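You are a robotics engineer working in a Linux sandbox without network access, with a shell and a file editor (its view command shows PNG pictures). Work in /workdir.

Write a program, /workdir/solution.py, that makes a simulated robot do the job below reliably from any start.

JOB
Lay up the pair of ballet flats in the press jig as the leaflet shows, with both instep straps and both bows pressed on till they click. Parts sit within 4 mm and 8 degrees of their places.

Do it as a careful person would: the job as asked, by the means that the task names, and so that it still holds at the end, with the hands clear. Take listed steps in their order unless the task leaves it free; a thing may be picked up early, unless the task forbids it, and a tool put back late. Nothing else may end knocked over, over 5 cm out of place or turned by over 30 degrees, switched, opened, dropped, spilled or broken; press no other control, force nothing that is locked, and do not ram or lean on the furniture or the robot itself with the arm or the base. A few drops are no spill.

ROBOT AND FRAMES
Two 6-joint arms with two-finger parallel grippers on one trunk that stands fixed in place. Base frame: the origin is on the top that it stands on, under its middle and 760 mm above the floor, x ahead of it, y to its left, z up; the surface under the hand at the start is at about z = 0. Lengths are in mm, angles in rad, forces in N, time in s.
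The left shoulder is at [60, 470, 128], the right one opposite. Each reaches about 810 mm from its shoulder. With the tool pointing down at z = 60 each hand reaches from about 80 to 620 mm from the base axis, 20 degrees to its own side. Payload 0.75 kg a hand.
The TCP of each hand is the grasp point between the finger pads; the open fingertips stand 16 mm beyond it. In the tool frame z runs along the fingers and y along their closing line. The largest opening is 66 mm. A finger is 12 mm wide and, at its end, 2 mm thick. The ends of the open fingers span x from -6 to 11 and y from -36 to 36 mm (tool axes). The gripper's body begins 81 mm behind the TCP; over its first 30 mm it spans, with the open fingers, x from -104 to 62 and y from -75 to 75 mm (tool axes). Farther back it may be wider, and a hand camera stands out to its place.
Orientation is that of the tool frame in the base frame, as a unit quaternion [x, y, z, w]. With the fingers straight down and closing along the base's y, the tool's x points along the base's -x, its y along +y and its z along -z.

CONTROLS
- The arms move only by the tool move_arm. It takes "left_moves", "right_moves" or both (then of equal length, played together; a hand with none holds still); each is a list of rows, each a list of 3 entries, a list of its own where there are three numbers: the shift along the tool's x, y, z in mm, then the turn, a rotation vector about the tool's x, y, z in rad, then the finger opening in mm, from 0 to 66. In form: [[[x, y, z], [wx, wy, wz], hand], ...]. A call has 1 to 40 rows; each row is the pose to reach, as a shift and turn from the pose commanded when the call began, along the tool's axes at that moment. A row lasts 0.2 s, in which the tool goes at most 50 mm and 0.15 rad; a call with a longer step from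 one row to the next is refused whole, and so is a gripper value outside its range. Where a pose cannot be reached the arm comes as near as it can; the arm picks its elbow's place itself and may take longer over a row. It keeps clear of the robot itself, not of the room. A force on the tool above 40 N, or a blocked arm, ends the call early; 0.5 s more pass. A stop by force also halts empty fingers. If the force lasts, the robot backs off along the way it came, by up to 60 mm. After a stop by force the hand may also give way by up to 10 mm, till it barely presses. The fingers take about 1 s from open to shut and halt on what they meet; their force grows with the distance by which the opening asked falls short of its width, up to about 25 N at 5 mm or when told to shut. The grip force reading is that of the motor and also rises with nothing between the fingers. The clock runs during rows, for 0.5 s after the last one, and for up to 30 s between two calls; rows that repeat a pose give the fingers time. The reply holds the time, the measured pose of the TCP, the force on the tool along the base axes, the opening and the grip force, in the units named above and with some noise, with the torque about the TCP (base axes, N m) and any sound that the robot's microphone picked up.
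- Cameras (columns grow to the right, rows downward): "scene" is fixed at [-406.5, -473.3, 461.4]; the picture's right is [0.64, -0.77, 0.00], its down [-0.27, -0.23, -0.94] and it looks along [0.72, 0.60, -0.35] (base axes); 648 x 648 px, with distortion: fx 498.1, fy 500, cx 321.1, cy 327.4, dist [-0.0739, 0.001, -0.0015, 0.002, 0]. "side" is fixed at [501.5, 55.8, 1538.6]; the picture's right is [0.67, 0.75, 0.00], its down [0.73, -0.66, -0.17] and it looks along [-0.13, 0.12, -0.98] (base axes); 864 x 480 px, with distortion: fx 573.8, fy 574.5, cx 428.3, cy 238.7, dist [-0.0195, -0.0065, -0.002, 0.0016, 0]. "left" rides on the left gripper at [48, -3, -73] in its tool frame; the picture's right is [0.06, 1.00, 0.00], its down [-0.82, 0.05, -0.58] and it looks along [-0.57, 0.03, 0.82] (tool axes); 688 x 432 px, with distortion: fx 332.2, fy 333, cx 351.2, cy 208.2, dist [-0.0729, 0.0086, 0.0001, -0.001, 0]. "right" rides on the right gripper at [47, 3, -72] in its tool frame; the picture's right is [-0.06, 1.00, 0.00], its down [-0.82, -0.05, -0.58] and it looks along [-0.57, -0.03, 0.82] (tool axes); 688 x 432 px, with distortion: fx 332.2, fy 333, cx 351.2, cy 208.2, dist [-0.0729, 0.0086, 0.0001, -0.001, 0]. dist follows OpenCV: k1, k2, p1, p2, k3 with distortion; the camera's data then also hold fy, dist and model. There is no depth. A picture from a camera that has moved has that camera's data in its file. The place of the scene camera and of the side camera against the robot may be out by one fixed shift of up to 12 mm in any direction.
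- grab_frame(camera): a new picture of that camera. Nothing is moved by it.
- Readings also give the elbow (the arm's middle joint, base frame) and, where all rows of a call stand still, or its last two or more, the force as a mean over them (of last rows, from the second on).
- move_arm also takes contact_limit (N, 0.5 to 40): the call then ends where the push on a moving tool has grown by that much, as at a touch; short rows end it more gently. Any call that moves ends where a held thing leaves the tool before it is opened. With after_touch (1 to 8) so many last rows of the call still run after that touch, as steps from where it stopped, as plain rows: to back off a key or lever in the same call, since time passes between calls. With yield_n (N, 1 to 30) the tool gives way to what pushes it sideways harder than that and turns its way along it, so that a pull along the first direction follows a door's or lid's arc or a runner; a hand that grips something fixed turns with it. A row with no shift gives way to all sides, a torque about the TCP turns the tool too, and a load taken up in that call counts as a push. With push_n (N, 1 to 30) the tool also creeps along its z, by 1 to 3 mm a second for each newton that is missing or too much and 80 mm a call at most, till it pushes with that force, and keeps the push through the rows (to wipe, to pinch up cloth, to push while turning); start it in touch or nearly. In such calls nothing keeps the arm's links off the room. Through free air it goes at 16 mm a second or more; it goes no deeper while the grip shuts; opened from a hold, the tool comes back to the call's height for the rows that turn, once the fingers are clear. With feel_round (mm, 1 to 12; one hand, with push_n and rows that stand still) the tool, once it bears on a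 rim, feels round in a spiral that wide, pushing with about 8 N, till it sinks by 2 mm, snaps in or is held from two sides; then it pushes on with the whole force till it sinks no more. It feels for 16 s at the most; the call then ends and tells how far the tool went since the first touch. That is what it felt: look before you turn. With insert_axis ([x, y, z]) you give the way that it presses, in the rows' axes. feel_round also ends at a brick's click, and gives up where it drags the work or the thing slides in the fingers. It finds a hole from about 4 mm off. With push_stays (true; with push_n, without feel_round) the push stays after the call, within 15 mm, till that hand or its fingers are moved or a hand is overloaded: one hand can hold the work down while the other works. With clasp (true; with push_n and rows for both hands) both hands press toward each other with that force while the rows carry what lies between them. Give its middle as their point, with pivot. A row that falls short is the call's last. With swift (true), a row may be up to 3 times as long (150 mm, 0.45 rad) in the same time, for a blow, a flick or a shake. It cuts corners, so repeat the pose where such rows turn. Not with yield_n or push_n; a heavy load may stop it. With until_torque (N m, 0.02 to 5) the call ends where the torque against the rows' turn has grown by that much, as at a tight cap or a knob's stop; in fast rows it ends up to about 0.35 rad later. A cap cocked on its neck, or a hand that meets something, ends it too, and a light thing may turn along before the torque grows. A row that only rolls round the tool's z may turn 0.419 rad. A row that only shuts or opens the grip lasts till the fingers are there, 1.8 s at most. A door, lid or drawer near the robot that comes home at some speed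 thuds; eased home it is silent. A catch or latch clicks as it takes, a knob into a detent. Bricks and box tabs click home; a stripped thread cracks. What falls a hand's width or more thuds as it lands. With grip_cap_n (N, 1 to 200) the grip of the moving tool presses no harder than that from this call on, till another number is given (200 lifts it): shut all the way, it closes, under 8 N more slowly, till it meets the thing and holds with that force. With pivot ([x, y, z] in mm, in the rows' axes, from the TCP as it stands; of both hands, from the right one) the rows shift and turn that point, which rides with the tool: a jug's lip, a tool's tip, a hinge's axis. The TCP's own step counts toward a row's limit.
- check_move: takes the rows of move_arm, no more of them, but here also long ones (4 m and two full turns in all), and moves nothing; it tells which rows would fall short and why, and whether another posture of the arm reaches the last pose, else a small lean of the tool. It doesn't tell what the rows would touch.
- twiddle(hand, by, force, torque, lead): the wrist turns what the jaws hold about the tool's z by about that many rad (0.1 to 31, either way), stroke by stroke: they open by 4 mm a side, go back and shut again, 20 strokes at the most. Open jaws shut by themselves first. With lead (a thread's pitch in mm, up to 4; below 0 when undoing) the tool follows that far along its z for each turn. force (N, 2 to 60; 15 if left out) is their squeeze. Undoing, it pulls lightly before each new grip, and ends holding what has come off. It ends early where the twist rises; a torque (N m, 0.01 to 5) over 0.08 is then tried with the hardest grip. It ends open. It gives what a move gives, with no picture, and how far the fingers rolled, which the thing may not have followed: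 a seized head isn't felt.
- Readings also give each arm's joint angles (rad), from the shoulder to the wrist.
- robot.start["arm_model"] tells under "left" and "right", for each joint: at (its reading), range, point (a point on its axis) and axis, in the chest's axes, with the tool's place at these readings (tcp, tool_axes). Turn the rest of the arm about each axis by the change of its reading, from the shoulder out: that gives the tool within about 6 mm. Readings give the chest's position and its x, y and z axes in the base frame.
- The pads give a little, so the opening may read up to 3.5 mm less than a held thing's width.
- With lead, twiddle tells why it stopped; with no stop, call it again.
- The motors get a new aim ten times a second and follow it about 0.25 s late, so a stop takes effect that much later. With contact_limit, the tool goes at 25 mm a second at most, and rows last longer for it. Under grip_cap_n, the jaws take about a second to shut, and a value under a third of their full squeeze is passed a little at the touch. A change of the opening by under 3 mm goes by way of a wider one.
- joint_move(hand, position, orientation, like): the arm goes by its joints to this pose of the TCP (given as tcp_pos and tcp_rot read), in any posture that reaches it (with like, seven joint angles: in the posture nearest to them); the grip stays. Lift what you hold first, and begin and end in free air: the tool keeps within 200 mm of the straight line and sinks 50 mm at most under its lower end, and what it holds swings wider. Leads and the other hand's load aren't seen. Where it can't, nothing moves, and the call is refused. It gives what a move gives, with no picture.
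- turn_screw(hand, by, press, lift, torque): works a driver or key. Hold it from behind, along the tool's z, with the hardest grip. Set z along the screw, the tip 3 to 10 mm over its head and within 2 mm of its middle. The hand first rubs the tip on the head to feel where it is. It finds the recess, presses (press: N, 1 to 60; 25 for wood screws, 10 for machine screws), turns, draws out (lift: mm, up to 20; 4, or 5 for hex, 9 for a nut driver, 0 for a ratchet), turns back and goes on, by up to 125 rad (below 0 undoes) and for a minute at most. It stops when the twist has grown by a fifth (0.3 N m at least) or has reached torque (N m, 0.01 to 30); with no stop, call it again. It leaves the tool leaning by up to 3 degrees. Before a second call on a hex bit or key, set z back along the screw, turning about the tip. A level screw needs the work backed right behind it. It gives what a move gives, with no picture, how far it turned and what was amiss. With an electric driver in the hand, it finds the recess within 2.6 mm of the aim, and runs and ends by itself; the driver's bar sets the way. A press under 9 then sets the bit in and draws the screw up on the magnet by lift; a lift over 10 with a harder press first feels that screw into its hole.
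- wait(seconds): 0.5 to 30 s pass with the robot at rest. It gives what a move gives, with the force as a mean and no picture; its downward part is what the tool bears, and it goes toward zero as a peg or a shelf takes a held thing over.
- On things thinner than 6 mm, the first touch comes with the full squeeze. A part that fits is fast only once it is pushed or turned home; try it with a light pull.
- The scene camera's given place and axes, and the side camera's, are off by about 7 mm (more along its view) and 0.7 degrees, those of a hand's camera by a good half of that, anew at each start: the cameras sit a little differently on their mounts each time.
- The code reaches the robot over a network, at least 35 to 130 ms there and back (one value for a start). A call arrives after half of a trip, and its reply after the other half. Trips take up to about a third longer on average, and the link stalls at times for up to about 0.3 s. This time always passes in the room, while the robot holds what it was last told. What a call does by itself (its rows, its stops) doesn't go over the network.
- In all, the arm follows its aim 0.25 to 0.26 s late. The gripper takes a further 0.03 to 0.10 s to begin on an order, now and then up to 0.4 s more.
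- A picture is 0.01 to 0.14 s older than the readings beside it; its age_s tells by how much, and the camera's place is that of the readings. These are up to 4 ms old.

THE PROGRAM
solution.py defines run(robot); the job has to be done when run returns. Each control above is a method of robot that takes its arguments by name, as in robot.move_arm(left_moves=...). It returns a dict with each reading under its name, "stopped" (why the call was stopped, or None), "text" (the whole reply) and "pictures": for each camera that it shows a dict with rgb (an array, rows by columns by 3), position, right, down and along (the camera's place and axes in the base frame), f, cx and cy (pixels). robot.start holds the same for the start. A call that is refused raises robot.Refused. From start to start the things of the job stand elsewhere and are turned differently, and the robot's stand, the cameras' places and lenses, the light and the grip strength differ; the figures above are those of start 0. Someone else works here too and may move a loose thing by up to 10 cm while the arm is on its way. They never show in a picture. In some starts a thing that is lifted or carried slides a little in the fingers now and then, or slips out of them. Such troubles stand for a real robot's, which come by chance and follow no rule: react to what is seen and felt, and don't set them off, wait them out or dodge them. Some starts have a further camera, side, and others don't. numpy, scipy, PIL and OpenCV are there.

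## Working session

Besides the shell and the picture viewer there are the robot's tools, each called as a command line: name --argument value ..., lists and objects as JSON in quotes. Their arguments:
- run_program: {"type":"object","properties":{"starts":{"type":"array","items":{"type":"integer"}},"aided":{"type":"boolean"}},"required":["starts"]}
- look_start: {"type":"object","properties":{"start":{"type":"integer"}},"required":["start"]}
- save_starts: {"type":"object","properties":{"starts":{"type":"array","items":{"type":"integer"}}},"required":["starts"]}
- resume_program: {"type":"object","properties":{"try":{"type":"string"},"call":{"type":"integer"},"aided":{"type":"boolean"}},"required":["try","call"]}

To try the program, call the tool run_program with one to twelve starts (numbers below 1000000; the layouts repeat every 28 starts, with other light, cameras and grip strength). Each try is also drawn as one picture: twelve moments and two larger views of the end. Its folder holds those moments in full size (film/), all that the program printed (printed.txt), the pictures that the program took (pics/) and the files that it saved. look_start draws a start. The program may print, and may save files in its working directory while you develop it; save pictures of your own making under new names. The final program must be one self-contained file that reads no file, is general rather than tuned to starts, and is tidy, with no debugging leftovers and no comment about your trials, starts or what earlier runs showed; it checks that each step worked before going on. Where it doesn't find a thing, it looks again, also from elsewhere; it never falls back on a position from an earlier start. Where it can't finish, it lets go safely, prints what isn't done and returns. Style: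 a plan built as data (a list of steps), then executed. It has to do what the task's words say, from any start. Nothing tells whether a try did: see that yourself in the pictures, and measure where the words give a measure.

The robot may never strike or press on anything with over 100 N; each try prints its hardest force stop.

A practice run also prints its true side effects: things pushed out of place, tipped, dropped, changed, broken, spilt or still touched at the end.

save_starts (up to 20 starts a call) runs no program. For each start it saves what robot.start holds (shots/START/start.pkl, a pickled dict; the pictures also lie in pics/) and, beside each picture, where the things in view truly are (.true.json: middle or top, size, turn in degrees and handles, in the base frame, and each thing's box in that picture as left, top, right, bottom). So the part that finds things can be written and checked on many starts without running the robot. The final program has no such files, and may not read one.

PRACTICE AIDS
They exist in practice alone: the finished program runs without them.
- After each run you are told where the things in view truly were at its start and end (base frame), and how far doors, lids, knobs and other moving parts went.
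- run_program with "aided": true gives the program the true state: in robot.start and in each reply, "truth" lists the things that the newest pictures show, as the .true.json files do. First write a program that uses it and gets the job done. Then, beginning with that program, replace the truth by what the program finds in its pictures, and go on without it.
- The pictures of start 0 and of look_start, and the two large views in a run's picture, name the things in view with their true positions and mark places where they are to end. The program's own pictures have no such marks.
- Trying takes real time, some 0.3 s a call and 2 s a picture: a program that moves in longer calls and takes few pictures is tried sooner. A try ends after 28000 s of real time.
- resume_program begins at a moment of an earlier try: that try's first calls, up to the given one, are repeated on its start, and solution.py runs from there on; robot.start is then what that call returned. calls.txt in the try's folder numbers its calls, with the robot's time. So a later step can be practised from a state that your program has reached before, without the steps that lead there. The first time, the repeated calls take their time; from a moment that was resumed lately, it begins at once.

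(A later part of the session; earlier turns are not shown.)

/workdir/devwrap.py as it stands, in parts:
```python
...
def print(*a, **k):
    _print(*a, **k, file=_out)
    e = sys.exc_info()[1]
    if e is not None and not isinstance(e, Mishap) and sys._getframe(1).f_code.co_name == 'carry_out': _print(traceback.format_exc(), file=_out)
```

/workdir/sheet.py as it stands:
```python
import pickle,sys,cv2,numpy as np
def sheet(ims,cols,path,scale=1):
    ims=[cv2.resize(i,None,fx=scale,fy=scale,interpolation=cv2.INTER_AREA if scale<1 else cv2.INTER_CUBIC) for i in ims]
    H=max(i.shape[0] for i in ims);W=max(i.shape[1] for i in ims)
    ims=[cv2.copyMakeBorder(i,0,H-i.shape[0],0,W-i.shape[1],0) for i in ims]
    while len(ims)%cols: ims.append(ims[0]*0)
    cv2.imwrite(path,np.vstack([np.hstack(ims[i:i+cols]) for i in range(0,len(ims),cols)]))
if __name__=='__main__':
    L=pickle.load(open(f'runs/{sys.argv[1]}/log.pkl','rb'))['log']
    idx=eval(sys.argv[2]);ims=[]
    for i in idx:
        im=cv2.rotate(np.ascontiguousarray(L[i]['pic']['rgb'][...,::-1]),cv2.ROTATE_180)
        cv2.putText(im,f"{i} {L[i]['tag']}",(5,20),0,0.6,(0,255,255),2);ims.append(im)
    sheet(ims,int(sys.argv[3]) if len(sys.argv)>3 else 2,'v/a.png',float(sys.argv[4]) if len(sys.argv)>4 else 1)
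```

run_program --starts '[120,121,122,123,124,125,126,127,128,129]'

```text
start 120: the program ran to its end; ended at 848 s after 834 calls; force stops 0; side effects: none; picture: runs/031_start120/film.png
truly, at the start (base frame, mm): low heel middle [462.0, 458.0, 7.0], turned -18.0 degrees; left cup sole middle [143.0, 278.0, 7.0], turned 180.0 degrees; steel shank middle [363.0, 532.0, 17.0], turned -94.0 degrees; forefoot cushion middle [290.0, 537.0, 17.0], turned -94.0 degrees; left insole middle [292.0, 457.0, 17.0], turned -94.0 degrees; gel heel pad middle [228.0, 542.0, 18.0], turned -94.0 degrees; left pink upper middle [301.0, 284.0, 22.0], turned -86.0 degrees; low heel middle [503.0, -202.0, 7.0], turned 174.0 degrees; right cup sole middle [348.0, -160.0, 7.0], turned -94.0 degrees; steel shank middle [236.0, -340.0, 17.0], turned -93.0 degrees; forefoot cushion middle [309.0, -343.0, 17.0], turned -93.0 degrees; right insole middle [295.0, -263.0, 17.0], turned -93.0 degrees; gel heel pad middle [371.0, -346.0, 18.0], turned -93.0 degrees; right pink upper middle [22.0, -179.0, 22.0], turned 158.0 degrees; instep strap middle [536.0, 454.0, 15.0], turned -30.0 degrees; white bow middle [459.0, 532.0, 5.0], turned -86.0 degrees
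truly, at the end (base frame, mm): low heel middle [248.0, 152.0, 17.0], turned -90.0 degrees; left cup sole middle [319.0, 151.0, 25.0], turned -90.0 degrees; steel shank middle [299.0, 150.0, 23.0], turned 91.0 degrees; forefoot cushion middle [360.0, 150.0, 23.0], turned -90.0 degrees; left insole middle [319.0, 151.0, 27.0], turned -90.0 degrees; gel heel pad middle [251.0, 151.0, 28.0], turned -90.0 degrees; left pink upper middle [319.0, 151.0, 50.0], turned -90.0 degrees; low heel middle [248.0, 48.0, 17.0], turned -90.0 degrees; right cup sole middle [320.0, 49.0, 25.0], turned -90.0 degrees; steel shank middle [300.0, 49.0, 23.0], turned -90.0 degrees; forefoot cushion middle [361.0, 50.0, 23.0], turned 90.0 degrees; right insole middle [320.0, 49.0, 27.0], turned -90.0 degrees; gel heel pad middle [252.0, 49.0, 28.0], turned -90.0 degrees; right pink upper middle [321.0, 49.0, 50.0], turned -90.0 degrees; instep strap middle [307.0, 152.0, 62.0], turned -90.0 degrees; white bow middle [370.0, 149.0, 64.0], turned -90.0 degrees
Both shoes are laid up.

start 121: the program ran to its end; ended at 911 s after 852 calls; force stops 0; side effects: none; picture: runs/031_start121/film.png
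truly, at the start (base frame, mm): low heel middle [530.0, 352.0, 7.0], turned 96.0 degrees; left cup sole middle [201.0, 350.0, 7.0], turned -71.0 degrees; steel shank middle [372.0, 563.0, 17.0], turned -85.0 degrees; forefoot cushion middle [299.0, 557.0, 17.0], turned -85.0 degrees; left insole middle [314.0, 478.0, 17.0], turned -85.0 degrees; gel heel pad middle [237.0, 552.0, 18.0], turned -85.0 degrees; left pink upper middle [137.0, 87.0, 22.0], turned -169.0 degrees; low heel middle [561.0, -205.0, 7.0], turned -149.0 degrees; right cup sole middle [302.0, -164.0, 7.0], turned -103.0 degrees; steel shank middle [259.0, -350.0, 17.0], turned -93.0 degrees; forefoot cushion middle [331.0, -354.0, 17.0], turned -93.0 degrees; right insole middle [318.0, -273.0, 17.0], turned -93.0 degrees; gel heel pad middle [393.0, -358.0, 18.0], turned -93.0 degrees; right pink upper middle [340.0, -52.0, 22.0], turned -88.0 degrees; instep strap middle [326.0, 258.0, 15.0], turned 176.0 degrees; white bow middle [588.0, 439.0, 5.0], turned -87.0 degrees
truly, at the end (base frame, mm): low heel middle [248.0, 152.0, 17.0], turned -89.0 degrees; left cup sole middle [319.0, 151.0, 25.0], turned -90.0 degrees; steel shank middle [300.0, 152.0, 23.0], turned 89.0 degrees; forefoot cushion middle [360.0, 151.0, 23.0], turned -90.0 degrees; left insole middle [319.0, 151.0, 27.0], turned -90.0 degrees; gel heel pad middle [251.0, 151.0, 28.0], turned -90.0 degrees; left pink upper middle [320.0, 151.0, 50.0], turned -90.0 degrees; low heel middle [248.0, 48.0, 17.0], turned -90.0 degrees; right cup sole middle [319.0, 49.0, 25.0], turned -90.0 degrees; steel shank middle [300.0, 49.0, 23.0], turned -90.0 degrees; forefoot cushion middle [360.0, 50.0, 23.0], turned 89.0 degrees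; right insole middle [320.0, 49.0, 27.0], turned -90.0 degrees; gel heel pad middle [252.0, 49.0, 28.0], turned -90.0 degrees; right pink upper middle [319.0, 49.0, 50.0], turned -90.0 degrees; instep strap middle [308.0, 153.0, 62.0], turned -90.0 degrees; white bow middle [371.0, 149.0, 64.0], turned -90.0 degrees
Both shoes are laid up.

start 122: the program ran to its end; ended at 824 s after 800 calls; force stops 0; side effects: none; picture: runs/031_start122/film.png
truly, at the start (base frame, mm): low heel middle [479.0, 314.0, 7.0], turned 154.0 degrees; left cup sole middle [228.0, 318.0, 7.0], turned -91.0 degrees; steel shank middle [363.0, 491.0, 17.0], turned -96.0 degrees; forefoot cushion middle [290.0, 499.0, 17.0], turned -96.0 degrees; left insole middle [290.0, 418.0, 17.0], turned -96.0 degrees; gel heel pad middle [229.0, 505.0, 18.0], turned -96.0 degrees; left pink upper middle [318.0, 221.0, 22.0], turned -96.0 degrees; low heel middle [433.0, -112.0, 7.0], turned 3.0 degrees; right cup sole middle [284.0, -163.0, 7.0], turned -108.0 degrees; steel shank middle [246.0, -376.0, 17.0], turned -89.0 degrees; forefoot cushion middle [319.0, -375.0, 17.0], turned -89.0 degrees; right insole middle [299.0, -295.0, 17.0], turned -89.0 degrees; gel heel pad middle [381.0, -373.0, 18.0], turned -89.0 degrees; right pink upper middle [133.0, 92.0, 22.0], turned -17.0 degrees; instep strap middle [483.0, 553.0, 15.0], turned -35.0 degrees; white bow middle [454.0, 470.0, 5.0], turned -104.0 degrees
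truly, at the end (base frame, mm): low heel middle [248.0, 102.0, 17.0], turned -90.0 degrees; left cup sole middle [319.0, 102.0, 25.0], turned -90.0 degrees; steel shank middle [301.0, 102.0, 23.0], turned -89.0 degrees; forefoot cushion middle [360.0, 101.0, 23.0], turned -89.0 degrees; left insole middle [319.0, 102.0, 27.0], turned -90.0 degrees; gel heel pad middle [252.0, 102.0, 28.0], turned -89.0 degrees; left pink upper middle [318.0, 102.0, 50.0], turned -90.0 degrees; low heel middle [248.0, -2.0, 17.0], turned -90.0 degrees; right cup sole middle [319.0, -2.0, 25.0], turned -90.0 degrees; steel shank middle [299.0, -2.0, 23.0], turned -89.0 degrees; forefoot cushion middle [360.0, -2.0, 23.0], turned -90.0 degrees; right insole middle [319.0, -2.0, 27.0], turned -90.0 degrees; gel heel pad middle [251.0, -2.0, 28.0], turned 90.0 degrees; right pink upper middle [319.0, -2.0, 50.0], turned -90.0 degrees; instep strap middle [306.0, 104.0, 62.0], turned 90.0 degrees; white bow middle [369.0, 100.0, 64.0], turned -90.0 degrees
Both shoes are laid up.

start 123: the program ran to its end; ended at 888 s after 865 calls; force stops 0; side effects: none; picture: runs/031_start123/film.png
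truly, at the start (base frame, mm): low heel middle [221.0, 654.0, 7.0], turned 11.0 degrees; left cup sole middle [300.0, 352.0, 7.0], turned -92.0 degrees; steel shank middle [378.0, 528.0, 17.0], turned -86.0 degrees; forefoot cushion middle [305.0, 524.0, 17.0], turned -86.0 degrees; left insole middle [318.0, 444.0, 17.0], turned -86.0 degrees; gel heel pad middle [243.0, 520.0, 18.0], turned -86.0 degrees; left pink upper middle [311.0, 258.0, 22.0], turned -92.0 degrees; low heel middle [373.0, -170.0, 7.0], turned -88.0 degrees; right cup sole middle [155.0, -131.0, 7.0], turned 99.0 degrees; steel shank middle [250.0, -345.0, 17.0], turned -84.0 degrees; forefoot cushion middle [323.0, -338.0, 17.0], turned -84.0 degrees; right insole middle [297.0, -260.0, 17.0], turned -84.0 degrees; gel heel pad middle [384.0, -332.0, 18.0], turned -84.0 degrees; right pink upper middle [126.0, 56.0, 22.0], turned 18.0 degrees; instep strap middle [527.0, 373.0, 15.0], turned 19.0 degrees; white bow middle [547.0, 455.0, 5.0], turned -64.0 degrees
truly, at the end (base frame, mm): low heel middle [248.0, 151.0, 17.0], turned -90.0 degrees; left cup sole middle [319.0, 151.0, 25.0], turned -90.0 degrees; steel shank middle [300.0, 151.0, 23.0], turned -89.0 degrees; forefoot cushion middle [360.0, 151.0, 23.0], turned -89.0 degrees; left insole middle [319.0, 151.0, 27.0], turned -89.0 degrees; gel heel pad middle [252.0, 150.0, 28.0], turned -90.0 degrees; left pink upper middle [320.0, 151.0, 50.0], turned -90.0 degrees; low heel middle [248.0, 48.0, 17.0], turned -90.0 degrees; right cup sole middle [319.0, 49.0, 25.0], turned -89.0 degrees; steel shank middle [300.0, 49.0, 23.0], turned -89.0 degrees; forefoot cushion middle [360.0, 49.0, 23.0], turned -88.0 degrees; right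 insole middle [319.0, 48.0, 27.0], turned -90.0 degrees; gel heel pad middle [252.0, 47.0, 28.0], turned 90.0 degrees; right pink upper middle [319.0, 49.0, 50.0], turned -90.0 degrees; instep strap middle [308.0, 152.0, 62.0], turned -89.0 degrees; white bow middle [371.0, 149.0, 64.0], turned -90.0 degrees
lay right cushion: a move was stopped (stopped (right hand): the held thing left the tool; the commanded pose is now the measured one)
lay right cushion: the fingers shut to 0 mm on the cushion
lay right cushion: the cushion is not where it was
Both shoes are laid up.

start 124: the program ran to its end; ended at 971 s after 900 calls; force stops 0; side effects: none; picture: runs/031_start124/film.png
truly, at the start (base frame, mm): low heel middle [473.0, 314.0, 7.0], turned 113.0 degrees; left cup sole middle [199.0, 260.0, 7.0], turned -93.0 degrees; steel shank middle [360.0, 430.0, 17.0], turned -90.0 degrees; forefoot cushion middle [287.0, 430.0, 17.0], turned -90.0 degrees; left insole middle [295.0, 350.0, 17.0], turned -90.0 degrees; gel heel pad middle [225.0, 430.0, 18.0], turned -90.0 degrees; left pink upper middle [196.0, 163.0, 22.0], turned -94.0 degrees; low heel middle [461.0, -517.0, 7.0], turned -126.0 degrees; right cup sole middle [11.0, -301.0, 7.0], turned 179.0 degrees; steel shank middle [255.0, -436.0, 17.0], turned -89.0 degrees; forefoot cushion middle [328.0, -435.0, 17.0], turned -89.0 degrees; right insole middle [309.0, -355.0, 17.0], turned -89.0 degrees; gel heel pad middle [390.0, -434.0, 18.0], turned -89.0 degrees; right pink upper middle [344.0, -205.0, 22.0], turned 161.0 degrees; instep strap middle [330.0, 528.0, 15.0], turned -146.0 degrees; white bow middle [549.0, 304.0, 5.0], turned -113.0 degrees
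truly, at the end (base frame, mm): low heel middle [248.0, 52.0, 17.0], turned -90.0 degrees; left cup sole middle [319.0, 52.0, 25.0], turned -89.0 degrees; steel shank middle [300.0, 51.0, 23.0], turned -90.0 degrees; forefoot cushion middle [361.0, 52.0, 23.0], turned -89.0 degrees; left insole middle [319.0, 52.0, 27.0], turned -89.0 degrees; gel heel pad middle [251.0, 51.0, 28.0], turned -89.0 degrees; left pink upper middle [319.0, 52.0, 50.0], turned -90.0 degrees; low heel middle [248.0, -52.0, 17.0], turned -91.0 degrees; right cup sole middle [319.0, -52.0, 25.0], turned -90.0 degrees; steel shank middle [299.0, -52.0, 23.0], turned -90.0 degrees; forefoot cushion middle [360.0, -51.0, 23.0], turned -91.0 degrees; right insole middle [319.0, -52.0, 27.0], turned -90.0 degrees; gel heel pad middle [251.0, -52.0, 28.0], turned -90.0 degrees; right pink upper middle [318.0, -52.0, 50.0], turned -90.0 degrees; instep strap middle [307.0, 53.0, 62.0], turned -89.0 degrees; white bow middle [370.0, 50.0, 64.0], turned -89.0 degrees
lay right sole: the sole does not show in the fingers
lay right shank: the shank does not sit in its place
Both shoes are laid up.

start 125: the program ran to its end; ended at 861 s after 844 calls; force stops 0; side effects: none; picture: runs/031_start125/film.png
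truly, at the start (base frame, mm): low heel middle [61.0, 305.0, 7.0], turned 164.0 degrees; left cup sole middle [305.0, 350.0, 7.0], turned -93.0 degrees; steel shank middle [361.0, 538.0, 17.0], turned -88.0 degrees; forefoot cushion middle [288.0, 535.0, 17.0], turned -88.0 degrees; left insole middle [299.0, 455.0, 17.0], turned -88.0 degrees; gel heel pad middle [226.0, 533.0, 18.0], turned -88.0 degrees; left pink upper middle [114.0, 155.0, 22.0], turned -24.0 degrees; low heel middle [452.0, -75.0, 7.0], turned 155.0 degrees; right cup sole middle [345.0, -173.0, 7.0], turned -94.0 degrees; steel shank middle [254.0, -350.0, 17.0], turned -91.0 degrees; forefoot cushion middle [327.0, -351.0, 17.0], turned -91.0 degrees; right insole middle [311.0, -271.0, 17.0], turned -91.0 degrees; gel heel pad middle [389.0, -352.0, 18.0], turned -91.0 degrees; right pink upper middle [287.0, -80.0, 22.0], turned -90.0 degrees; instep strap middle [358.0, 257.0, 15.0], turned 116.0 degrees; white bow middle [488.0, 528.0, 5.0], turned -73.0 degrees
truly, at the end (base frame, mm): low heel middle [248.0, 151.0, 17.0], turned -90.0 degrees; left cup sole middle [319.0, 151.0, 25.0], turned -90.0 degrees; steel shank middle [301.0, 151.0, 23.0], turned -90.0 degrees; forefoot cushion middle [360.0, 151.0, 23.0], turned -89.0 degrees; left insole middle [320.0, 151.0, 27.0], turned -89.0 degrees; gel heel pad middle [252.0, 151.0, 28.0], turned -89.0 degrees; left pink upper middle [320.0, 151.0, 50.0], turned -89.0 degrees; low heel middle [248.0, 48.0, 17.0], turned -91.0 degrees; right cup sole middle [319.0, 48.0, 25.0], turned -90.0 degrees; steel shank middle [299.0, 48.0, 23.0], turned 89.0 degrees; forefoot cushion middle [359.0, 48.0, 23.0], turned 89.0 degrees;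 right insole middle [319.0, 48.0, 27.0], turned -90.0 degrees; gel heel pad middle [251.0, 48.0, 28.0], turned -90.0 degrees; right pink upper middle [320.0, 48.0, 50.0], turned -90.0 degrees; instep strap middle [308.0, 153.0, 62.0], turned 91.0 degrees; white bow middle [371.0, 150.0, 64.0], turned -89.0 degrees
lay right heel: the heel does not sit in its place
Both shoes are laid up.

start 126: the program ran to its end; ended at 939 s after 881 calls; force stops 0; side effects: none; picture: runs/031_start126/film.png
truly, at the start (base frame, mm): low heel middle [104.0, 313.0, 7.0], turned 72.0 degrees; left cup sole middle [297.0, 266.0, 7.0], turned -87.0 degrees; steel shank middle [379.0, 471.0, 17.0], turned -93.0 degrees; forefoot cushion middle [306.0, 474.0, 17.0], turned -93.0 degrees; left insole middle [311.0, 394.0, 17.0], turned -93.0 degrees; gel heel pad middle [244.0, 477.0, 18.0], turned -93.0 degrees; left pink upper middle [222.0, 155.0, 22.0], turned 100.0 degrees; low heel middle [100.0, 16.0, 7.0], turned 0.0 degrees; right cup sole middle [337.0, -277.0, 7.0], turned -86.0 degrees; steel shank middle [229.0, -452.0, 17.0], turned -97.0 degrees; forefoot cushion middle [301.0, -461.0, 17.0], turned -97.0 degrees; right insole middle [294.0, -380.0, 17.0], turned -97.0 degrees; gel heel pad middle [363.0, -469.0, 18.0], turned -97.0 degrees; right pink upper middle [319.0, -170.0, 22.0], turned -83.0 degrees; instep strap middle [561.0, 382.0, 15.0], turned 145.0 degrees; white bow middle [475.0, 357.0, 5.0], turned -106.0 degrees
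truly, at the end (base frame, mm): low heel middle [248.0, 52.0, 17.0], turned -89.0 degrees; left cup sole middle [319.0, 51.0, 25.0], turned -90.0 degrees; steel shank middle [301.0, 51.0, 23.0], turned -90.0 degrees; forefoot cushion middle [361.0, 51.0, 23.0], turned -90.0 degrees; left insole middle [320.0, 51.0, 27.0], turned -90.0 degrees; gel heel pad middle [252.0, 52.0, 28.0], turned -90.0 degrees; left pink upper middle [320.0, 51.0, 50.0], turned -90.0 degrees; low heel middle [248.0, -52.0, 17.0], turned -90.0 degrees; right cup sole middle [319.0, -51.0, 25.0], turned -90.0 degrees; steel shank middle [299.0, -51.0, 23.0], turned -90.0 degrees; forefoot cushion middle [360.0, -51.0, 23.0], turned -90.0 degrees; right insole middle [319.0, -51.0, 27.0], turned -90.0 degrees; gel heel pad middle [252.0, -51.0, 28.0], turned -90.0 degrees; right pink upper middle [319.0, -51.0, 50.0], turned -90.0 degrees; instep strap middle [308.0, 53.0, 62.0], turned 90.0 degrees; white bow middle [371.0, 49.0, 64.0], turned -90.0 degrees
lay right shank: the shank does not sit in its place
Both shoes are laid up.

start 127: the program ran to its end; ended at 902 s after 821 calls; force stops 0; side effects: none; picture: runs/031_start127/film.png
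truly, at the start (base frame, mm): low heel middle [90.0, 265.0, 7.0], turned 51.0 degrees; left cup sole middle [302.0, 351.0, 7.0], turned -87.0 degrees; steel shank middle [368.0, 543.0, 17.0], turned -84.0 degrees; forefoot cushion middle [295.0, 535.0, 17.0], turned -84.0 degrees; left insole middle [312.0, 457.0, 17.0], turned -84.0 degrees; gel heel pad middle [233.0, 529.0, 18.0], turned -84.0 degrees; left pink upper middle [271.0, 242.0, 22.0], turned -100.0 degrees; low heel middle [518.0, -276.0, 7.0], turned -11.0 degrees; right cup sole middle [316.0, -157.0, 7.0], turned -89.0 degrees; steel shank middle [261.0, -363.0, 17.0], turned -86.0 degrees; forefoot cushion middle [334.0, -358.0, 17.0], turned -86.0 degrees; right insole middle [310.0, -280.0, 17.0], turned -86.0 degrees; gel heel pad middle [396.0, -353.0, 18.0], turned -86.0 degrees; right pink upper middle [303.0, -68.0, 22.0], turned -92.0 degrees; instep strap middle [465.0, 629.0, 15.0], turned -157.0 degrees; white bow middle [459.0, 556.0, 5.0], turned -99.0 degrees
truly, at the end (base frame, mm): low heel middle [248.0, 152.0, 17.0], turned -90.0 degrees; left cup sole middle [319.0, 151.0, 25.0], turned -90.0 degrees; steel shank middle [299.0, 151.0, 23.0], turned -89.0 degrees; forefoot cushion middle [359.0, 151.0, 23.0], turned -89.0 degrees; left insole middle [318.0, 151.0, 27.0], turned -90.0 degrees; gel heel pad middle [250.0, 151.0, 28.0], turned -89.0 degrees; left pink upper middle [319.0, 151.0, 50.0], turned -90.0 degrees; low heel middle [248.0, 48.0, 17.0], turned -89.0 degrees; right cup sole middle [319.0, 48.0, 25.0], turned -90.0 degrees; steel shank middle [300.0, 48.0, 23.0], turned 90.0 degrees; forefoot cushion middle [360.0, 47.0, 23.0], turned 89.0 degrees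; right insole middle [319.0, 48.0, 27.0], turned -90.0 degrees; gel heel pad middle [252.0, 48.0, 28.0], turned -91.0 degrees; right pink upper middle [319.0, 48.0, 50.0], turned -90.0 degrees; instep strap middle [307.0, 153.0, 62.0], turned -90.0 degrees; white bow middle [370.0, 149.0, 64.0], turned -90.0 degrees
lay left upper: the upper is not where it was
Both shoes are laid up.

start 128: the program ran to its end; ended at 1080 s after 1049 calls; force stops 0; side effects: none; picture: runs/031_start128/film.png
truly, at the start (base frame, mm): low heel middle [445.0, 320.0, 7.0], turned 85.0 degrees; left cup sole middle [295.0, 284.0, 7.0], turned -95.0 degrees; steel shank middle [334.0, 471.0, 17.0], turned -98.0 degrees; forefoot cushion middle [262.0, 481.0, 17.0], turned -98.0 degrees; left insole middle [258.0, 401.0, 17.0], turned -98.0 degrees; gel heel pad middle [201.0, 490.0, 18.0], turned -98.0 degrees; left pink upper middle [165.0, 174.0, 22.0], turned -93.0 degrees; low heel middle [398.0, -325.0, 7.0], turned -5.0 degrees; right cup sole middle [232.0, -274.0, 7.0], turned -83.0 degrees; steel shank middle [186.0, -461.0, 17.0], turned -94.0 degrees; forefoot cushion middle [259.0, -466.0, 17.0], turned -94.0 degrees; right insole middle [247.0, -385.0, 17.0], turned -94.0 degrees; gel heel pad middle [321.0, -471.0, 18.0], turned -94.0 degrees; right pink upper middle [221.0, -168.0, 22.0], turned -94.0 degrees; instep strap middle [463.0, 388.0, 15.0], turned 45.0 degrees; white bow middle [405.0, 444.0, 5.0], turned -109.0 degrees
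truly, at the end (base frame, mm): low heel middle [198.0, 52.0, 17.0], turned -90.0 degrees; left cup sole middle [269.0, 51.0, 25.0], turned -90.0 degrees; steel shank middle [249.0, 51.0, 23.0], turned 90.0 degrees; left insole middle [268.0, 51.0, 27.0], turned -90.0 degrees; gel heel pad middle [200.0, 50.0, 28.0], turned -90.0 degrees; left pink upper middle [270.0, 51.0, 50.0], turned -90.0 degrees; low heel middle [198.0, -52.0, 17.0], turned -90.0 degrees; right cup sole middle [269.0, -52.0, 25.0], turned -90.0 degrees; steel shank middle [249.0, -51.0, 23.0], turned -90.0 degrees; forefoot cushion middle [310.0, -52.0, 23.0], turned -91.0 degrees; right insole middle [269.0, -52.0, 27.0], turned -90.0 degrees; gel heel pad middle [200.0, -52.0, 28.0], turned -90.0 degrees; right pink upper middle [268.0, -52.0, 50.0], turned -90.0 degrees; instep strap middle [258.0, 52.0, 62.0], turned -90.0 degrees; white bow middle [321.0, 48.0, 64.0], turned -89.0 degrees; instep strap middle [256.0, -54.0, 62.0], turned 90.0 degrees
lay left heel: the heel does not sit in its place
lay right shank: the shank does not show in the fingers
lay left gel: a move was stopped (stopped (left hand): the held thing left the tool; the commanded pose is now the measured one)
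Both shoes are laid up.

start 129: the program ran to its end; ended at 883 s after 852 calls; force stops 0; side effects: none; picture: runs/031_start129/film.png
truly, at the start (base frame, mm): low heel middle [262.0, 555.0, 7.0], turned 83.0 degrees; left cup sole middle [182.0, 221.0, 7.0], turned -100.0 degrees; steel shank middle [374.0, 420.0, 17.0], turned -100.0 degrees; forefoot cushion middle [302.0, 433.0, 17.0], turned -100.0 degrees; left insole middle [296.0, 353.0, 17.0], turned -100.0 degrees; gel heel pad middle [240.0, 443.0, 18.0], turned -100.0 degrees; left pink upper middle [140.0, -30.0, 22.0], turned -162.0 degrees; low heel middle [442.0, -278.0, 7.0], turned -89.0 degrees; right cup sole middle [261.0, -264.0, 7.0], turned -98.0 degrees; steel shank middle [231.0, -468.0, 17.0], turned -95.0 degrees; forefoot cushion middle [304.0, -474.0, 17.0], turned -95.0 degrees; right insole middle [293.0, -393.0, 17.0], turned -95.0 degrees; gel heel pad middle [366.0, -479.0, 18.0], turned -95.0 degrees; right pink upper middle [312.0, -166.0, 22.0], turned -88.0 degrees; instep strap middle [578.0, 350.0, 15.0], turned 76.0 degrees; white bow middle [462.0, 415.0, 5.0], turned -74.0 degrees
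truly, at the end (base frame, mm): low heel middle [248.0, 52.0, 17.0], turned -90.0 degrees; left cup sole middle [319.0, 52.0, 25.0], turned -90.0 degrees; steel shank middle [299.0, 52.0, 23.0], turned -90.0 degrees; forefoot cushion middle [360.0, 52.0, 23.0], turned -90.0 degrees; left insole middle [320.0, 51.0, 27.0], turned -90.0 degrees; gel heel pad middle [252.0, 52.0, 28.0], turned -90.0 degrees; left pink upper middle [320.0, 51.0, 50.0], turned -90.0 degrees; low heel middle [248.0, -52.0, 17.0], turned -90.0 degrees; right cup sole middle [319.0, -52.0, 25.0], turned -90.0 degrees; steel shank middle [301.0, -52.0, 23.0], turned -90.0 degrees; forefoot cushion middle [360.0, -52.0, 23.0], turned -91.0 degrees; right insole middle [319.0, -51.0, 27.0], turned -91.0 degrees; gel heel pad middle [251.0, -51.0, 28.0], turned -90.0 degrees; right pink upper middle [320.0, -51.0, 50.0], turned -90.0 degrees; instep strap middle [308.0, 53.0, 62.0], turned 90.0 degrees; white bow middle [371.0, 49.0, 64.0], turned -90.0 degrees
lay right sole: the sole is not where it was
lay left shank: the shank does not sit in its place
Both shoes are laid up.
```

View /workdir/runs/031_start128/film.png

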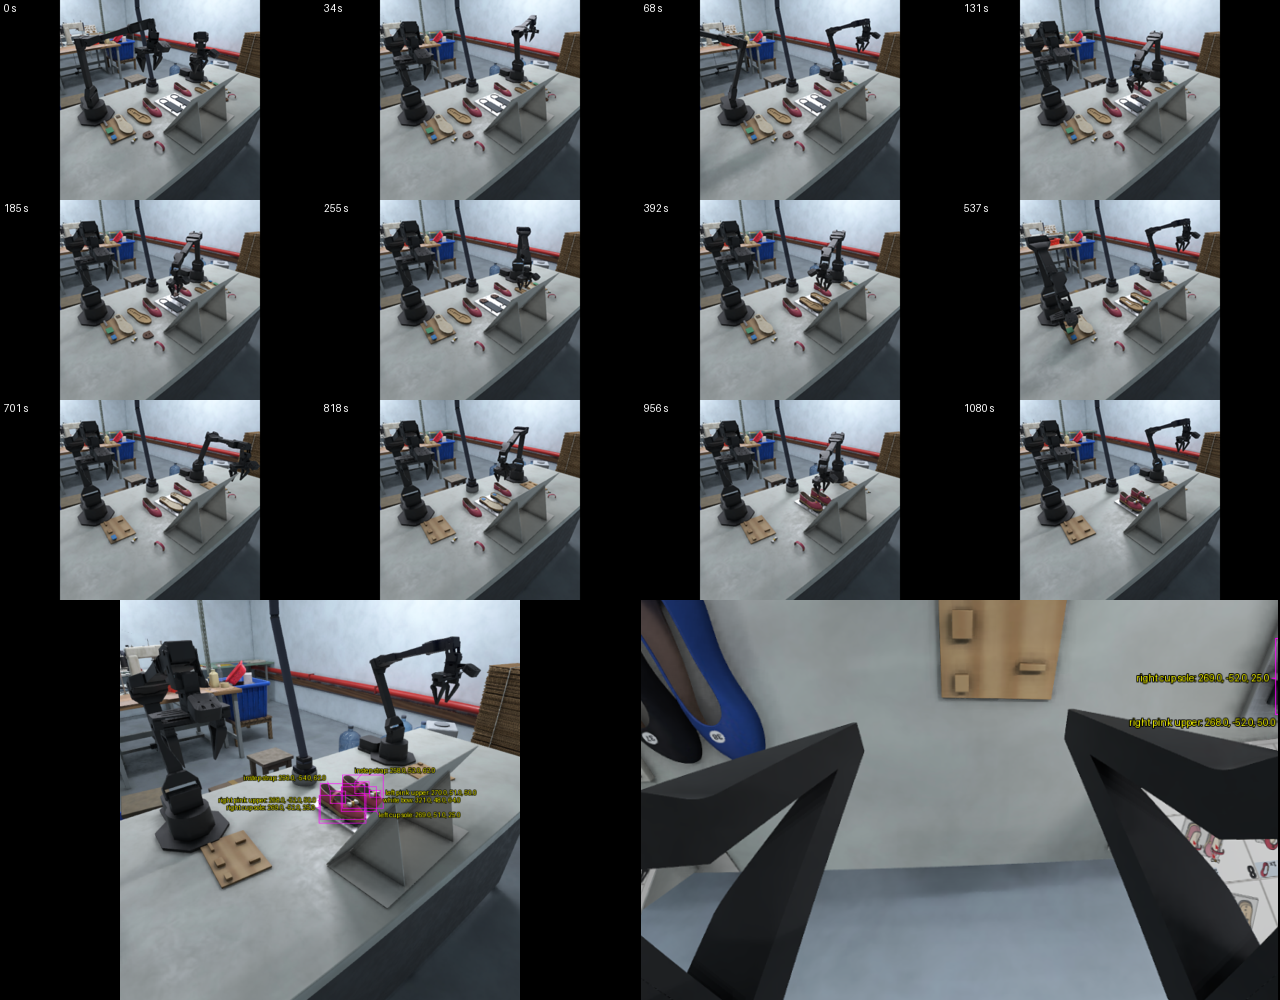

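```bash
cd /workdir; ls runs/031_start128 runs/031_start128/pics | head -30; ls runs/031_start128/pics | wc -l; cat runs/031_start128/printed.txt | head; cat raw.py; head -5 runs/031_start128/calls.txt | cut -c1-250
```

```text
runs/031_start128:
calls.txt
film
film.png
pics
printed.txt
solution.py

runs/031_start128/pics:
000_left.json
000_left.png
000_right.json
000_right.png
000_scene.json
000_scene.png
000_side.json
000_side.png
010_left.json
010_left.png
014_left.json
014_left.png
017_left.json
017_left.png
021_left.json
021_left.png
024_left.json
024_left.png
028_left.json
028_left.png
031_left.json
402
lay left heel: the heel does not sit in its place
lay right shank: the shank does not show in the fingers
lay left gel: a move was stopped (stopped (left hand): the held thing left the tool; the commanded pose is now the measured one)
Both shoes are laid up.
# raw.py run "[(pic,(x0,y0,x1,y1)),...]" cols k
import sys,pickle,glob,cv2,numpy as np
from sheet import sheet
def pics(run):
    C=pickle.load(open(sorted(glob.glob('runs/'+run+'*'))[-1]+'/calls.pkl','rb'));out={};n=0
    for e in C['log']:
        if e and e[0]=='grab_frame' and not isinstance(e[2],str): n+=1;out[n]=list(e[2]['pictures'].values())[0]['rgb']
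    return out
if __name__=='__main__':
    ims=[];cache={}
    for run,n,b in eval(sys.argv[1]):
        if run not in cache: cache[run]=pics(run)
        im=cv2.imdecode(cache[run][n],1)[::-1,::-1]
        if b: im=im[b[1]:b[3],b[0]:b[2]]
        k=float(sys.argv[3])/im.shape[1]
        im=cv2.resize(((im/255.)**.65*255).astype(np.uint8),None,fx=k,fy=k,interpolation=cv2.INTER_CUBIC);cv2.putText(im,f'{run[-2:]}:{n}',(5,20),0,.6,(0,255,255),2);ims.append(im)
    H=max(i.shape[0] for i in ims);ims=[np.pad(i,((0,H-i.shape[0]),(0,0),(0,0))) for i in ims]
    sheet(ims,int(sys.argv[2]),'v/a.png',1)
1 0.8 s joint_move
2 2.0 s joint_move
3 4.1 s joint_move
4 4.9 s joint_move
5 5.7 s joint_move
```

```bash
cd /workdir && cat > up.py <<'EOF'
# up.py run t0 t1 cols scale : pictures of a run between two robot times
import sys,glob,cv2,numpy as np,os
from sheet import sheet
run=sorted(glob.glob('runs/'+sys.argv[1]+'*'))[-1]
T={int(l.split()[0]):float(l.split()[1]) for l in open(run+'/calls.txt') if l.split() and l.split()[0].isdigit()}
ims=[]
for f in sorted(glob.glob(run+'/pics/*.png'),key=lambda f:int(os.path.basename(f).split('_')[0])):
    n=int(os.path.basename(f).split('_')[0])
    if n in T and float(sys.argv[2])<=T[n]<=float(sys.argv[3]):
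        im=cv2.imread(f)[::-1,::-1].copy();im=((im/255.)**.7*255).astype(np.uint8);cv2.putText(im,f'{n} {T[n]}',(5,25),0,.9,(0,255,255),2);ims.append(im)
print(len(ims));sheet(ims[:24],int(sys.argv[4]),'v/a.png',float(sys.argv[5]))
EOF
python3 up.py 031_start128 545 620 4 0.45
```

```text
14
```

View /workdir/v/a.png

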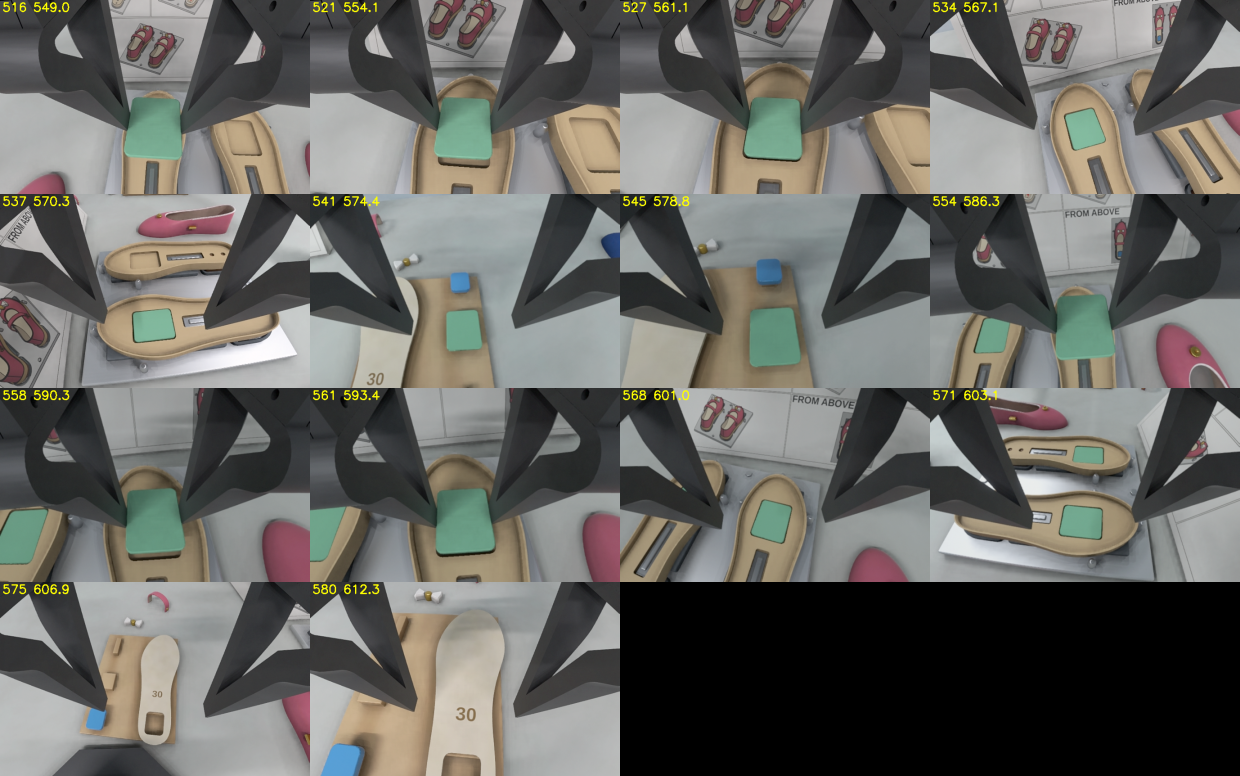

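```bash
cd /workdir && cp solution.py old/final_031.py && cat src/f_world.py src/g_sight.py
```

```text
# ---------------------------------------------------------------- what is known of the arms and the things

def spread(across, up, tilt, turn):
    return np.array([across, across, up, tilt, tilt, turn])


SLID, SEATED, SHIFTED = spread(2.5, 1.5, 0.04, 0.04), spread(0.8, 0.4, 0.01, 0.015), spread(7, 1, 0.02, 0.15)
SWUNG = np.array([6, 2, 5, 0.04, 0.15, 0.06])
# An arm's errors: its joints' zeros, its stand, its flange, and a part that wanders with the posture.
ARM_SPREAD = np.r_[0.04, 0.015, 0.015, 0.045, 0.04, 0.05, spread(6, 6, 0.006, 0.006), spread(0.6, 0.6, 0.004, 0.004),
                   spread(0.4, 0.4, 0.002, 0.002)]
ARM_SLOT = {hand: slice(24 * k, 24 * k + 24) for k, hand in enumerate(HANDS)}


class Thing:
    """A rigid thing with its pose: in the base frame, or in the tool's frame of the hand that holds it."""

    def __init__(self, kind, side, T, topple=()):
        self.kind, self.side, self.pose, self.topple = kind, side, T, topple
        self.holder, self.finder, self.failed_grips = None, None, []
        self.quality = self.weakest = 0.0
        self.covered = self.handled = self.relayed = self.strayed = False

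    @property
    def meshes(self):
        return meshes_of(self.kind, self.side, self.topple)

    @property
    def points(self):
        return points_of(self.kind, self.side, self.topple)

    @property
    def size(self):
        return np.ptp(self.points, axis=0)

    @property
    def middle(self):
        return carry(self.pose, (0, 0, self.size[2] / 2))

    def on_nearest_face(self):
        """The same thing in the same pose, but counted as lying on the face that is nearest to being its lowest."""
        own = self.pose @ lie_of(self.kind, self.side, self.topple)
        return min((Thing(self.kind, self.side, own @ inv(lie_of(self.kind, self.side, topple)), topple)
                    for topple in ((), *FACES.get(self.kind, ()))), key=lambda thing: lean(thing.pose))


class World:
    """One Kalman filter over the errors of both arms and the poses of all things."""

    def __init__(self):
        self.clicked, self.popped = False, False
        self.wipe()

    def wipe(self):
        self.errors = {hand: np.zeros(24) for hand in HANDS}
        self.mounts, self.postures, self.things, self.lost = {}, {}, [], {}
        self.covariance = np.diag(np.tile(ARM_SPREAD, 2) ** 2)

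    @contextlib.contextmanager
    def supposing(self):
        """What is added or taken in within this block is undone after it."""
        things, covariance = list(self.things), self.covariance.copy()
        errors, poses = {hand: self.errors[hand].copy() for hand in HANDS}, [thing.pose for thing in things]
        postures = dict(self.postures)
        yield
        self.things, self.covariance, self.errors, self.postures = things, covariance, errors, postures
        for thing, T in zip(things, poses):
            thing.pose = T

    def all_of(self, kind):
        return [thing for thing in self.things if thing.kind == kind]

    def start_anew(self, hand):
        """Forgets the things that only this arm knows, and keeps its errors as a good guess only."""
        for thing in [thing for thing in self.things if thing.finder == hand]:
            self.forget(thing)
        slot = ARM_SLOT[hand]
        self.covariance[slot, slot] = 2 * self.covariance[slot, slot] + 0.01 * np.diag(ARM_SPREAD ** 2)

    def stand_and_flange(self, hand):
        errors, at = self.errors[hand], pose(shoulder(hand))
        return at @ step_pose(errors[6:12]) @ inv(at), step_pose(errors[12:18] + errors[18:])

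    def tool(self, hand, q):
        """Where the tool truly is at these joint readings."""
        stand, flange = self.stand_and_flange(hand)
        return stand @ forward(hand, q + self.errors[hand][:6]) @ flange

    def joints(self, hand, T):
        """The joint readings at which the tool truly is at T; None where there are none."""
        stand, flange = self.stand_and_flange(hand)
        q = inverse(hand, inv(stand) @ T @ inv(flange))
        return None if q is None else q - self.errors[hand][:6]

    def slot(self, thing):
        first = 48 + 6 * self.things.index(thing)
        return slice(first, first + 6)

    def add(self, hand, q, thing, doubt):
        """Adds a thing that this hand's camera has shown, so that its place in plan is as unsure as the hand's."""
        self.things.append(thing)
        self.covariance = np.pad(self.covariance, (0, 6))
        slopes = adjoint(inv(thing.pose) @ self.tool(hand, q)) @ self.tool_slopes(hand, q)
        slopes[2:5] = 0
        self.change_frame(thing, thing.pose, slopes, None)
        self.loosen(thing, doubt)

    def forget(self, thing):
        slot = self.slot(thing)
        self.covariance = np.delete(np.delete(self.covariance, slot, 0), slot, 1)
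        self.things.remove(thing)

    def lose(self, thing, around):
        """Drops a thing from the map, to be searched for round this place."""
        self.lost[thing.kind] = around
        self.forget(thing)

    def loosen(self, thing, doubt):
        self.covariance[self.slot(thing), self.slot(thing)] += np.diag(doubt ** 2)

    def wander(self, hand, q):
        """In a new posture, part of what the last pictures told about the tool's place no longer holds."""
        keep, self.postures[hand] = np.exp(-1.5 * np.linalg.norm(q - self.postures.get(hand, q))), q
        slot = slice(ARM_SLOT[hand].stop - 6, ARM_SLOT[hand].stop)
        self.errors[hand][18:] *= keep
        self.covariance[slot] *= keep
        self.covariance[:, slot] *= keep
        self.covariance[slot, slot] += np.diag(ARM_SPREAD[18:] ** 2 * (1 - keep ** 2))

    def tool_slopes(self, hand, q):
        slopes = np.zeros((6, len(self.covariance)))
        slopes[:, ARM_SLOT[hand]] = np.hstack([jacobian(hand, q + self.errors[hand][:6]),
                                               adjoint(inv(self.tool(hand, q)) @ pose(shoulder(hand))), np.eye(6), np.eye(6)])
        return slopes

    def in_tool(self, hand, q, thing):
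        """A thing's pose in the tool's frame, and how its step there hangs on the filter's state."""
        T = thing.pose if thing.holder else inv(self.tool(hand, q)) @ thing.pose
        slopes = np.zeros((6, len(self.covariance))) if thing.holder else -adjoint(inv(T)) @ self.tool_slopes(hand, q)
        slopes[:, self.slot(thing)] += np.eye(6)
        return T, slopes

    def change_frame(self, thing, T, slopes, holder):
        change = np.eye(len(self.covariance))
        change[self.slot(thing)] = slopes
        self.covariance = change @ self.covariance @ change.T
        thing.pose, thing.holder = T, holder

    def take(self, hand, q, thing):
        self.change_frame(thing, *self.in_tool(hand, q, thing), hand)

    def leave(self, hand, q, thing):
        slopes = adjoint(inv(thing.pose)) @ self.tool_slopes(hand, q)
        slopes[:, self.slot(thing)] += np.eye(6)
        self.change_frame(thing, self.tool(hand, q) @ thing.pose, slopes, None)

    def seat(self, thing, base, place, doubt):
        """Puts a thing at this place in the frame of another."""
        slopes = np.zeros((6, len(self.covariance)))
        slopes[:, self.slot(base)] = adjoint(inv(place))
        self.change_frame(thing, base.pose @ place, slopes, None)
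        self.loosen(thing, doubt)

    def update(self, slopes, information, pull):
        """Takes in a measurement of slopes @ state, given as its information matrix and that times its innovation."""
        linked = self.covariance @ slopes.T
        gain = linked @ np.linalg.inv(np.eye(len(pull)) + information @ slopes @ linked)
        state = gain @ pull
        self.covariance -= gain @ information @ linked.T
        self.covariance = (self.covariance + self.covariance.T) / 2
        for hand in HANDS:
            self.errors[hand] += state[ARM_SLOT[hand]]
        for thing, step in zip(self.things, state[48:].reshape(-1, 6)):
            thing.pose = thing.pose @ step_pose(step)

    def pin(self, thing, T, doubt):
        """Takes in that a thing's pose is T."""
        slopes = np.zeros((6, len(self.covariance)))
        slopes[:, self.slot(thing)] = np.eye(6)
        self.update(slopes, np.diag(doubt ** -2.0), pose_step(inv(thing.pose) @ T) / doubt ** 2)

    def tie(self, thing, base, place, doubt):
        """Takes in that a thing lies at this place in the frame of another, unless that is too great a surprise."""
        now = inv(base.pose) @ thing.pose
        slopes = np.zeros((6, len(self.covariance)))
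        slopes[:, self.slot(thing)], slopes[:, self.slot(base)] = np.eye(6), -adjoint(inv(now))
        step = pose_step(inv(now) @ place)
        if step @ np.linalg.solve(slopes @ self.covariance @ slopes.T + np.diag(doubt ** 2), step) > 40:
            return False
        self.update(slopes, np.diag(doubt ** -2.0), step / doubt ** 2)
        return True


# ---------------------------------------------------------------- following things in a picture

class Sight:
    """One picture of a hand's camera, with the joint readings and the opening at which it was taken."""

    def __init__(self, world, hand, q, picture, opening, dice):
        self.world, self.hand, self.q, self.picture, self.dice = world, hand, q, picture, dice
        self.fits = {}
        picture.hide_fingers(world.mounts[hand], opening)

    @property
    def camera(self):
        return self.world.tool(self.hand, self.q) @ self.world.mounts[self.hand]

    @property
    def things(self):
        return [thing for thing in self.world.things if {thing.holder, thing.finder} <= {None, self.hand}]

    def expected(self, thing):
        return inv(self.world.mounts[self.hand] if thing.holder else self.camera) @ thing.pose

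    def share_shown(self, thing):
        points = probes_of("leaflet")[0][0] if thing.kind == "leaflet" else thing.points
        return self.picture.shows(carry(self.expected(thing), points)).mean()

    def size_shown(self, thing):
        return self.share_shown(thing) * thing.size[:2].sum() / np.linalg.norm(self.expected(thing)[:3, 3])

    def cover(self, thing, material=None):
        """The pixels on which a thing should show, with a small margin; if it has this material, only those of it."""
        mask, T = np.zeros_like(self.picture.clear), self.expected(thing)
        shapes = [face for mesh in thing.meshes if mesh.material == material
                  for face in carry(T, mesh.points)[mesh.faces] if np.linalg.det(face) < 0] or [carry(T, thing.points)]
        if thing.kind == "leaflet":
            shapes = [np.linspace(shapes[0][:4], np.roll(shapes[0][:4], 1, 0), 20).reshape(-1, 3)]
        for points in (points[points[:, 2] > 10] for points in shapes):
            if len(points) > 2:
                cv2.fillConvexPoly(mask, cv2.convexHull(np.int32(self.picture.pixels(points).round())), 1)
        return cv2.dilate(mask, np.ones((5, 5))) > 0

    def heights(self, pixels):
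        """The heights of what should show at these pixels."""
        camera, rays = self.camera, self.picture.rays(pixels)
        pieces = [piece for thing in self.things if thing.kind != "leaflet" and self.share_shown(thing) > 0
                  for piece in pieces_of(thing.meshes, self.expected(thing))]
        depth = np.minimum(cast_rays(pieces, rays)[0], 1e4)
        return np.maximum(carry(camera, rays * depth[:, None])[:, 2], 0)

    def sunk(self, thing):
        """By how much a thin thing is supposed to lie below what bears it, which would hide it."""
        if thing.holder or thing.size[2] > 6:
            return 0.0
        points = carry(thing.pose, thing.points[::len(thing.points) // 12] * [0.7, 0.7, 0])
        others = [other for other in self.things if other is not thing and not other.holder and gap(other.pose, thing.pose) < 130]
        depth = np.median(ground(others, points) - points[:, 2])
        return depth if 0 < depth < 5 else 0.0

    def others(self, thing):
        """The pieces of the other things that may lie before or behind this one."""
        def box(points):
            xy = points[:, :2] / np.maximum(points[:, 2:], 1e-3)
            return xy.min(0), xy.max(0)

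        low, high = box(carry(self.expected(thing), thing.points))
        pieces, lowered = [], pose(self.expected(thing)[:3, 2] * -self.sunk(thing))
        for other in self.things:
            if other is not thing:
                T = lowered @ self.expected(other)
                points = carry(T, other.points)
                start, end = box(points)
                if points[:, 2].max() > 10 and (start < high + 0.05).all() and (end > low - 0.05).all():
                    pieces += pieces_of(other.meshes, T)
        return pieces

    def fit(self, thing, extra=np.zeros(6)):
        """Fits a thing near its expected pose, which may be out by an extra doubt; tells how great a surprise that is."""
        self.world.wander(self.hand, self.q)
        _, slopes = self.world.in_tool(self.hand, self.q, thing)
        expected = self.expected(thing)
        narrow = slopes @ self.world.covariance @ slopes.T + self.floor(thing, expected)
        wide = narrow + np.diag(extra ** 2)
        fit = Fit(self.picture, thing.meshes, expected, wide, self.others(thing), self.dice)
        step = pose_step(inv(expected) @ fit.pose)
        fit.surprise, fit.jump = step @ np.linalg.solve(wide, step), step @ np.linalg.solve(narrow, step)
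        return fit

    @staticmethod
    def floor(thing, T):
        """The covariance that no number of marks brings down, since shapes and edges are only known so well."""
        size = thing.size[:2]
        ray = inv(T)[:3, 3]
        distance = np.linalg.norm(ray)
        blur = 0.1 + 0.0006 * distance
        floor = np.diag(np.r_[[blur] * 3, 3 * blur / size[1], 3 * blur / size[0], 1.5 * blur / size.max()] ** 2)
        floor[:3, :3] += np.outer(ray, ray) * (2 * blur / size.mean()) ** 2
        return floor

    def take_in(self, thing, fit):
        _, slopes = self.world.in_tool(self.hand, self.q, thing)
        pull = fit.information @ pose_step(inv(self.expected(thing)) @ fit.pose) + fit.pull
        damping = np.linalg.inv(np.eye(6) + fit.information @ self.floor(thing, fit.pose))
        self.world.update(slopes, damping @ fit.information, damping @ pull)

    def follow(self, thing, *extras, limit=30):
        """Looks for a thing where it is expected, then ever farther off, and takes in what is seen."""
        extra, fit = None, self.fit(thing)
        for doubt in extras:
            if fit.quality > LOOKS[thing.kind].quality + 0.1 and fit.surprise < 12:
                break
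            other = self.fit(thing, doubt)
            if other.surprise < 30 and (other.quality > fit.quality + 0.04 or fit.surprise > 12):
                extra, fit = doubt, other
        self.fits[thing] = fit
        if fit.quality < 0.75 * LOOKS[thing.kind].quality or fit.surprise > limit:
            return False
        if extra is not None and fit.jump > 12:
            self.world.loosen(thing, extra)
        self.take_in(thing, fit)
        return True

    def follow_all(self, but=(), most=5):
        """Follows the things that show largest; those that are not quite where the others suggest may have slid."""
        things = [thing for thing in self.things if not thing.holder and not thing.covered and thing not in but]
        things = [thing for thing in things if thing.kind != "leaflet" and self.share_shown(thing) > 0.2]
        things = sorted(things, key=self.size_shown, reverse=True)[:most]
        agreed = [thing for thing in things if self.follow(thing, limit=12)]
        for thing in things:
            if self.fits[thing].surprise > 12:
                self.follow(thing, *[SLID] * bool(agreed and thing.kind in SEATS))
```

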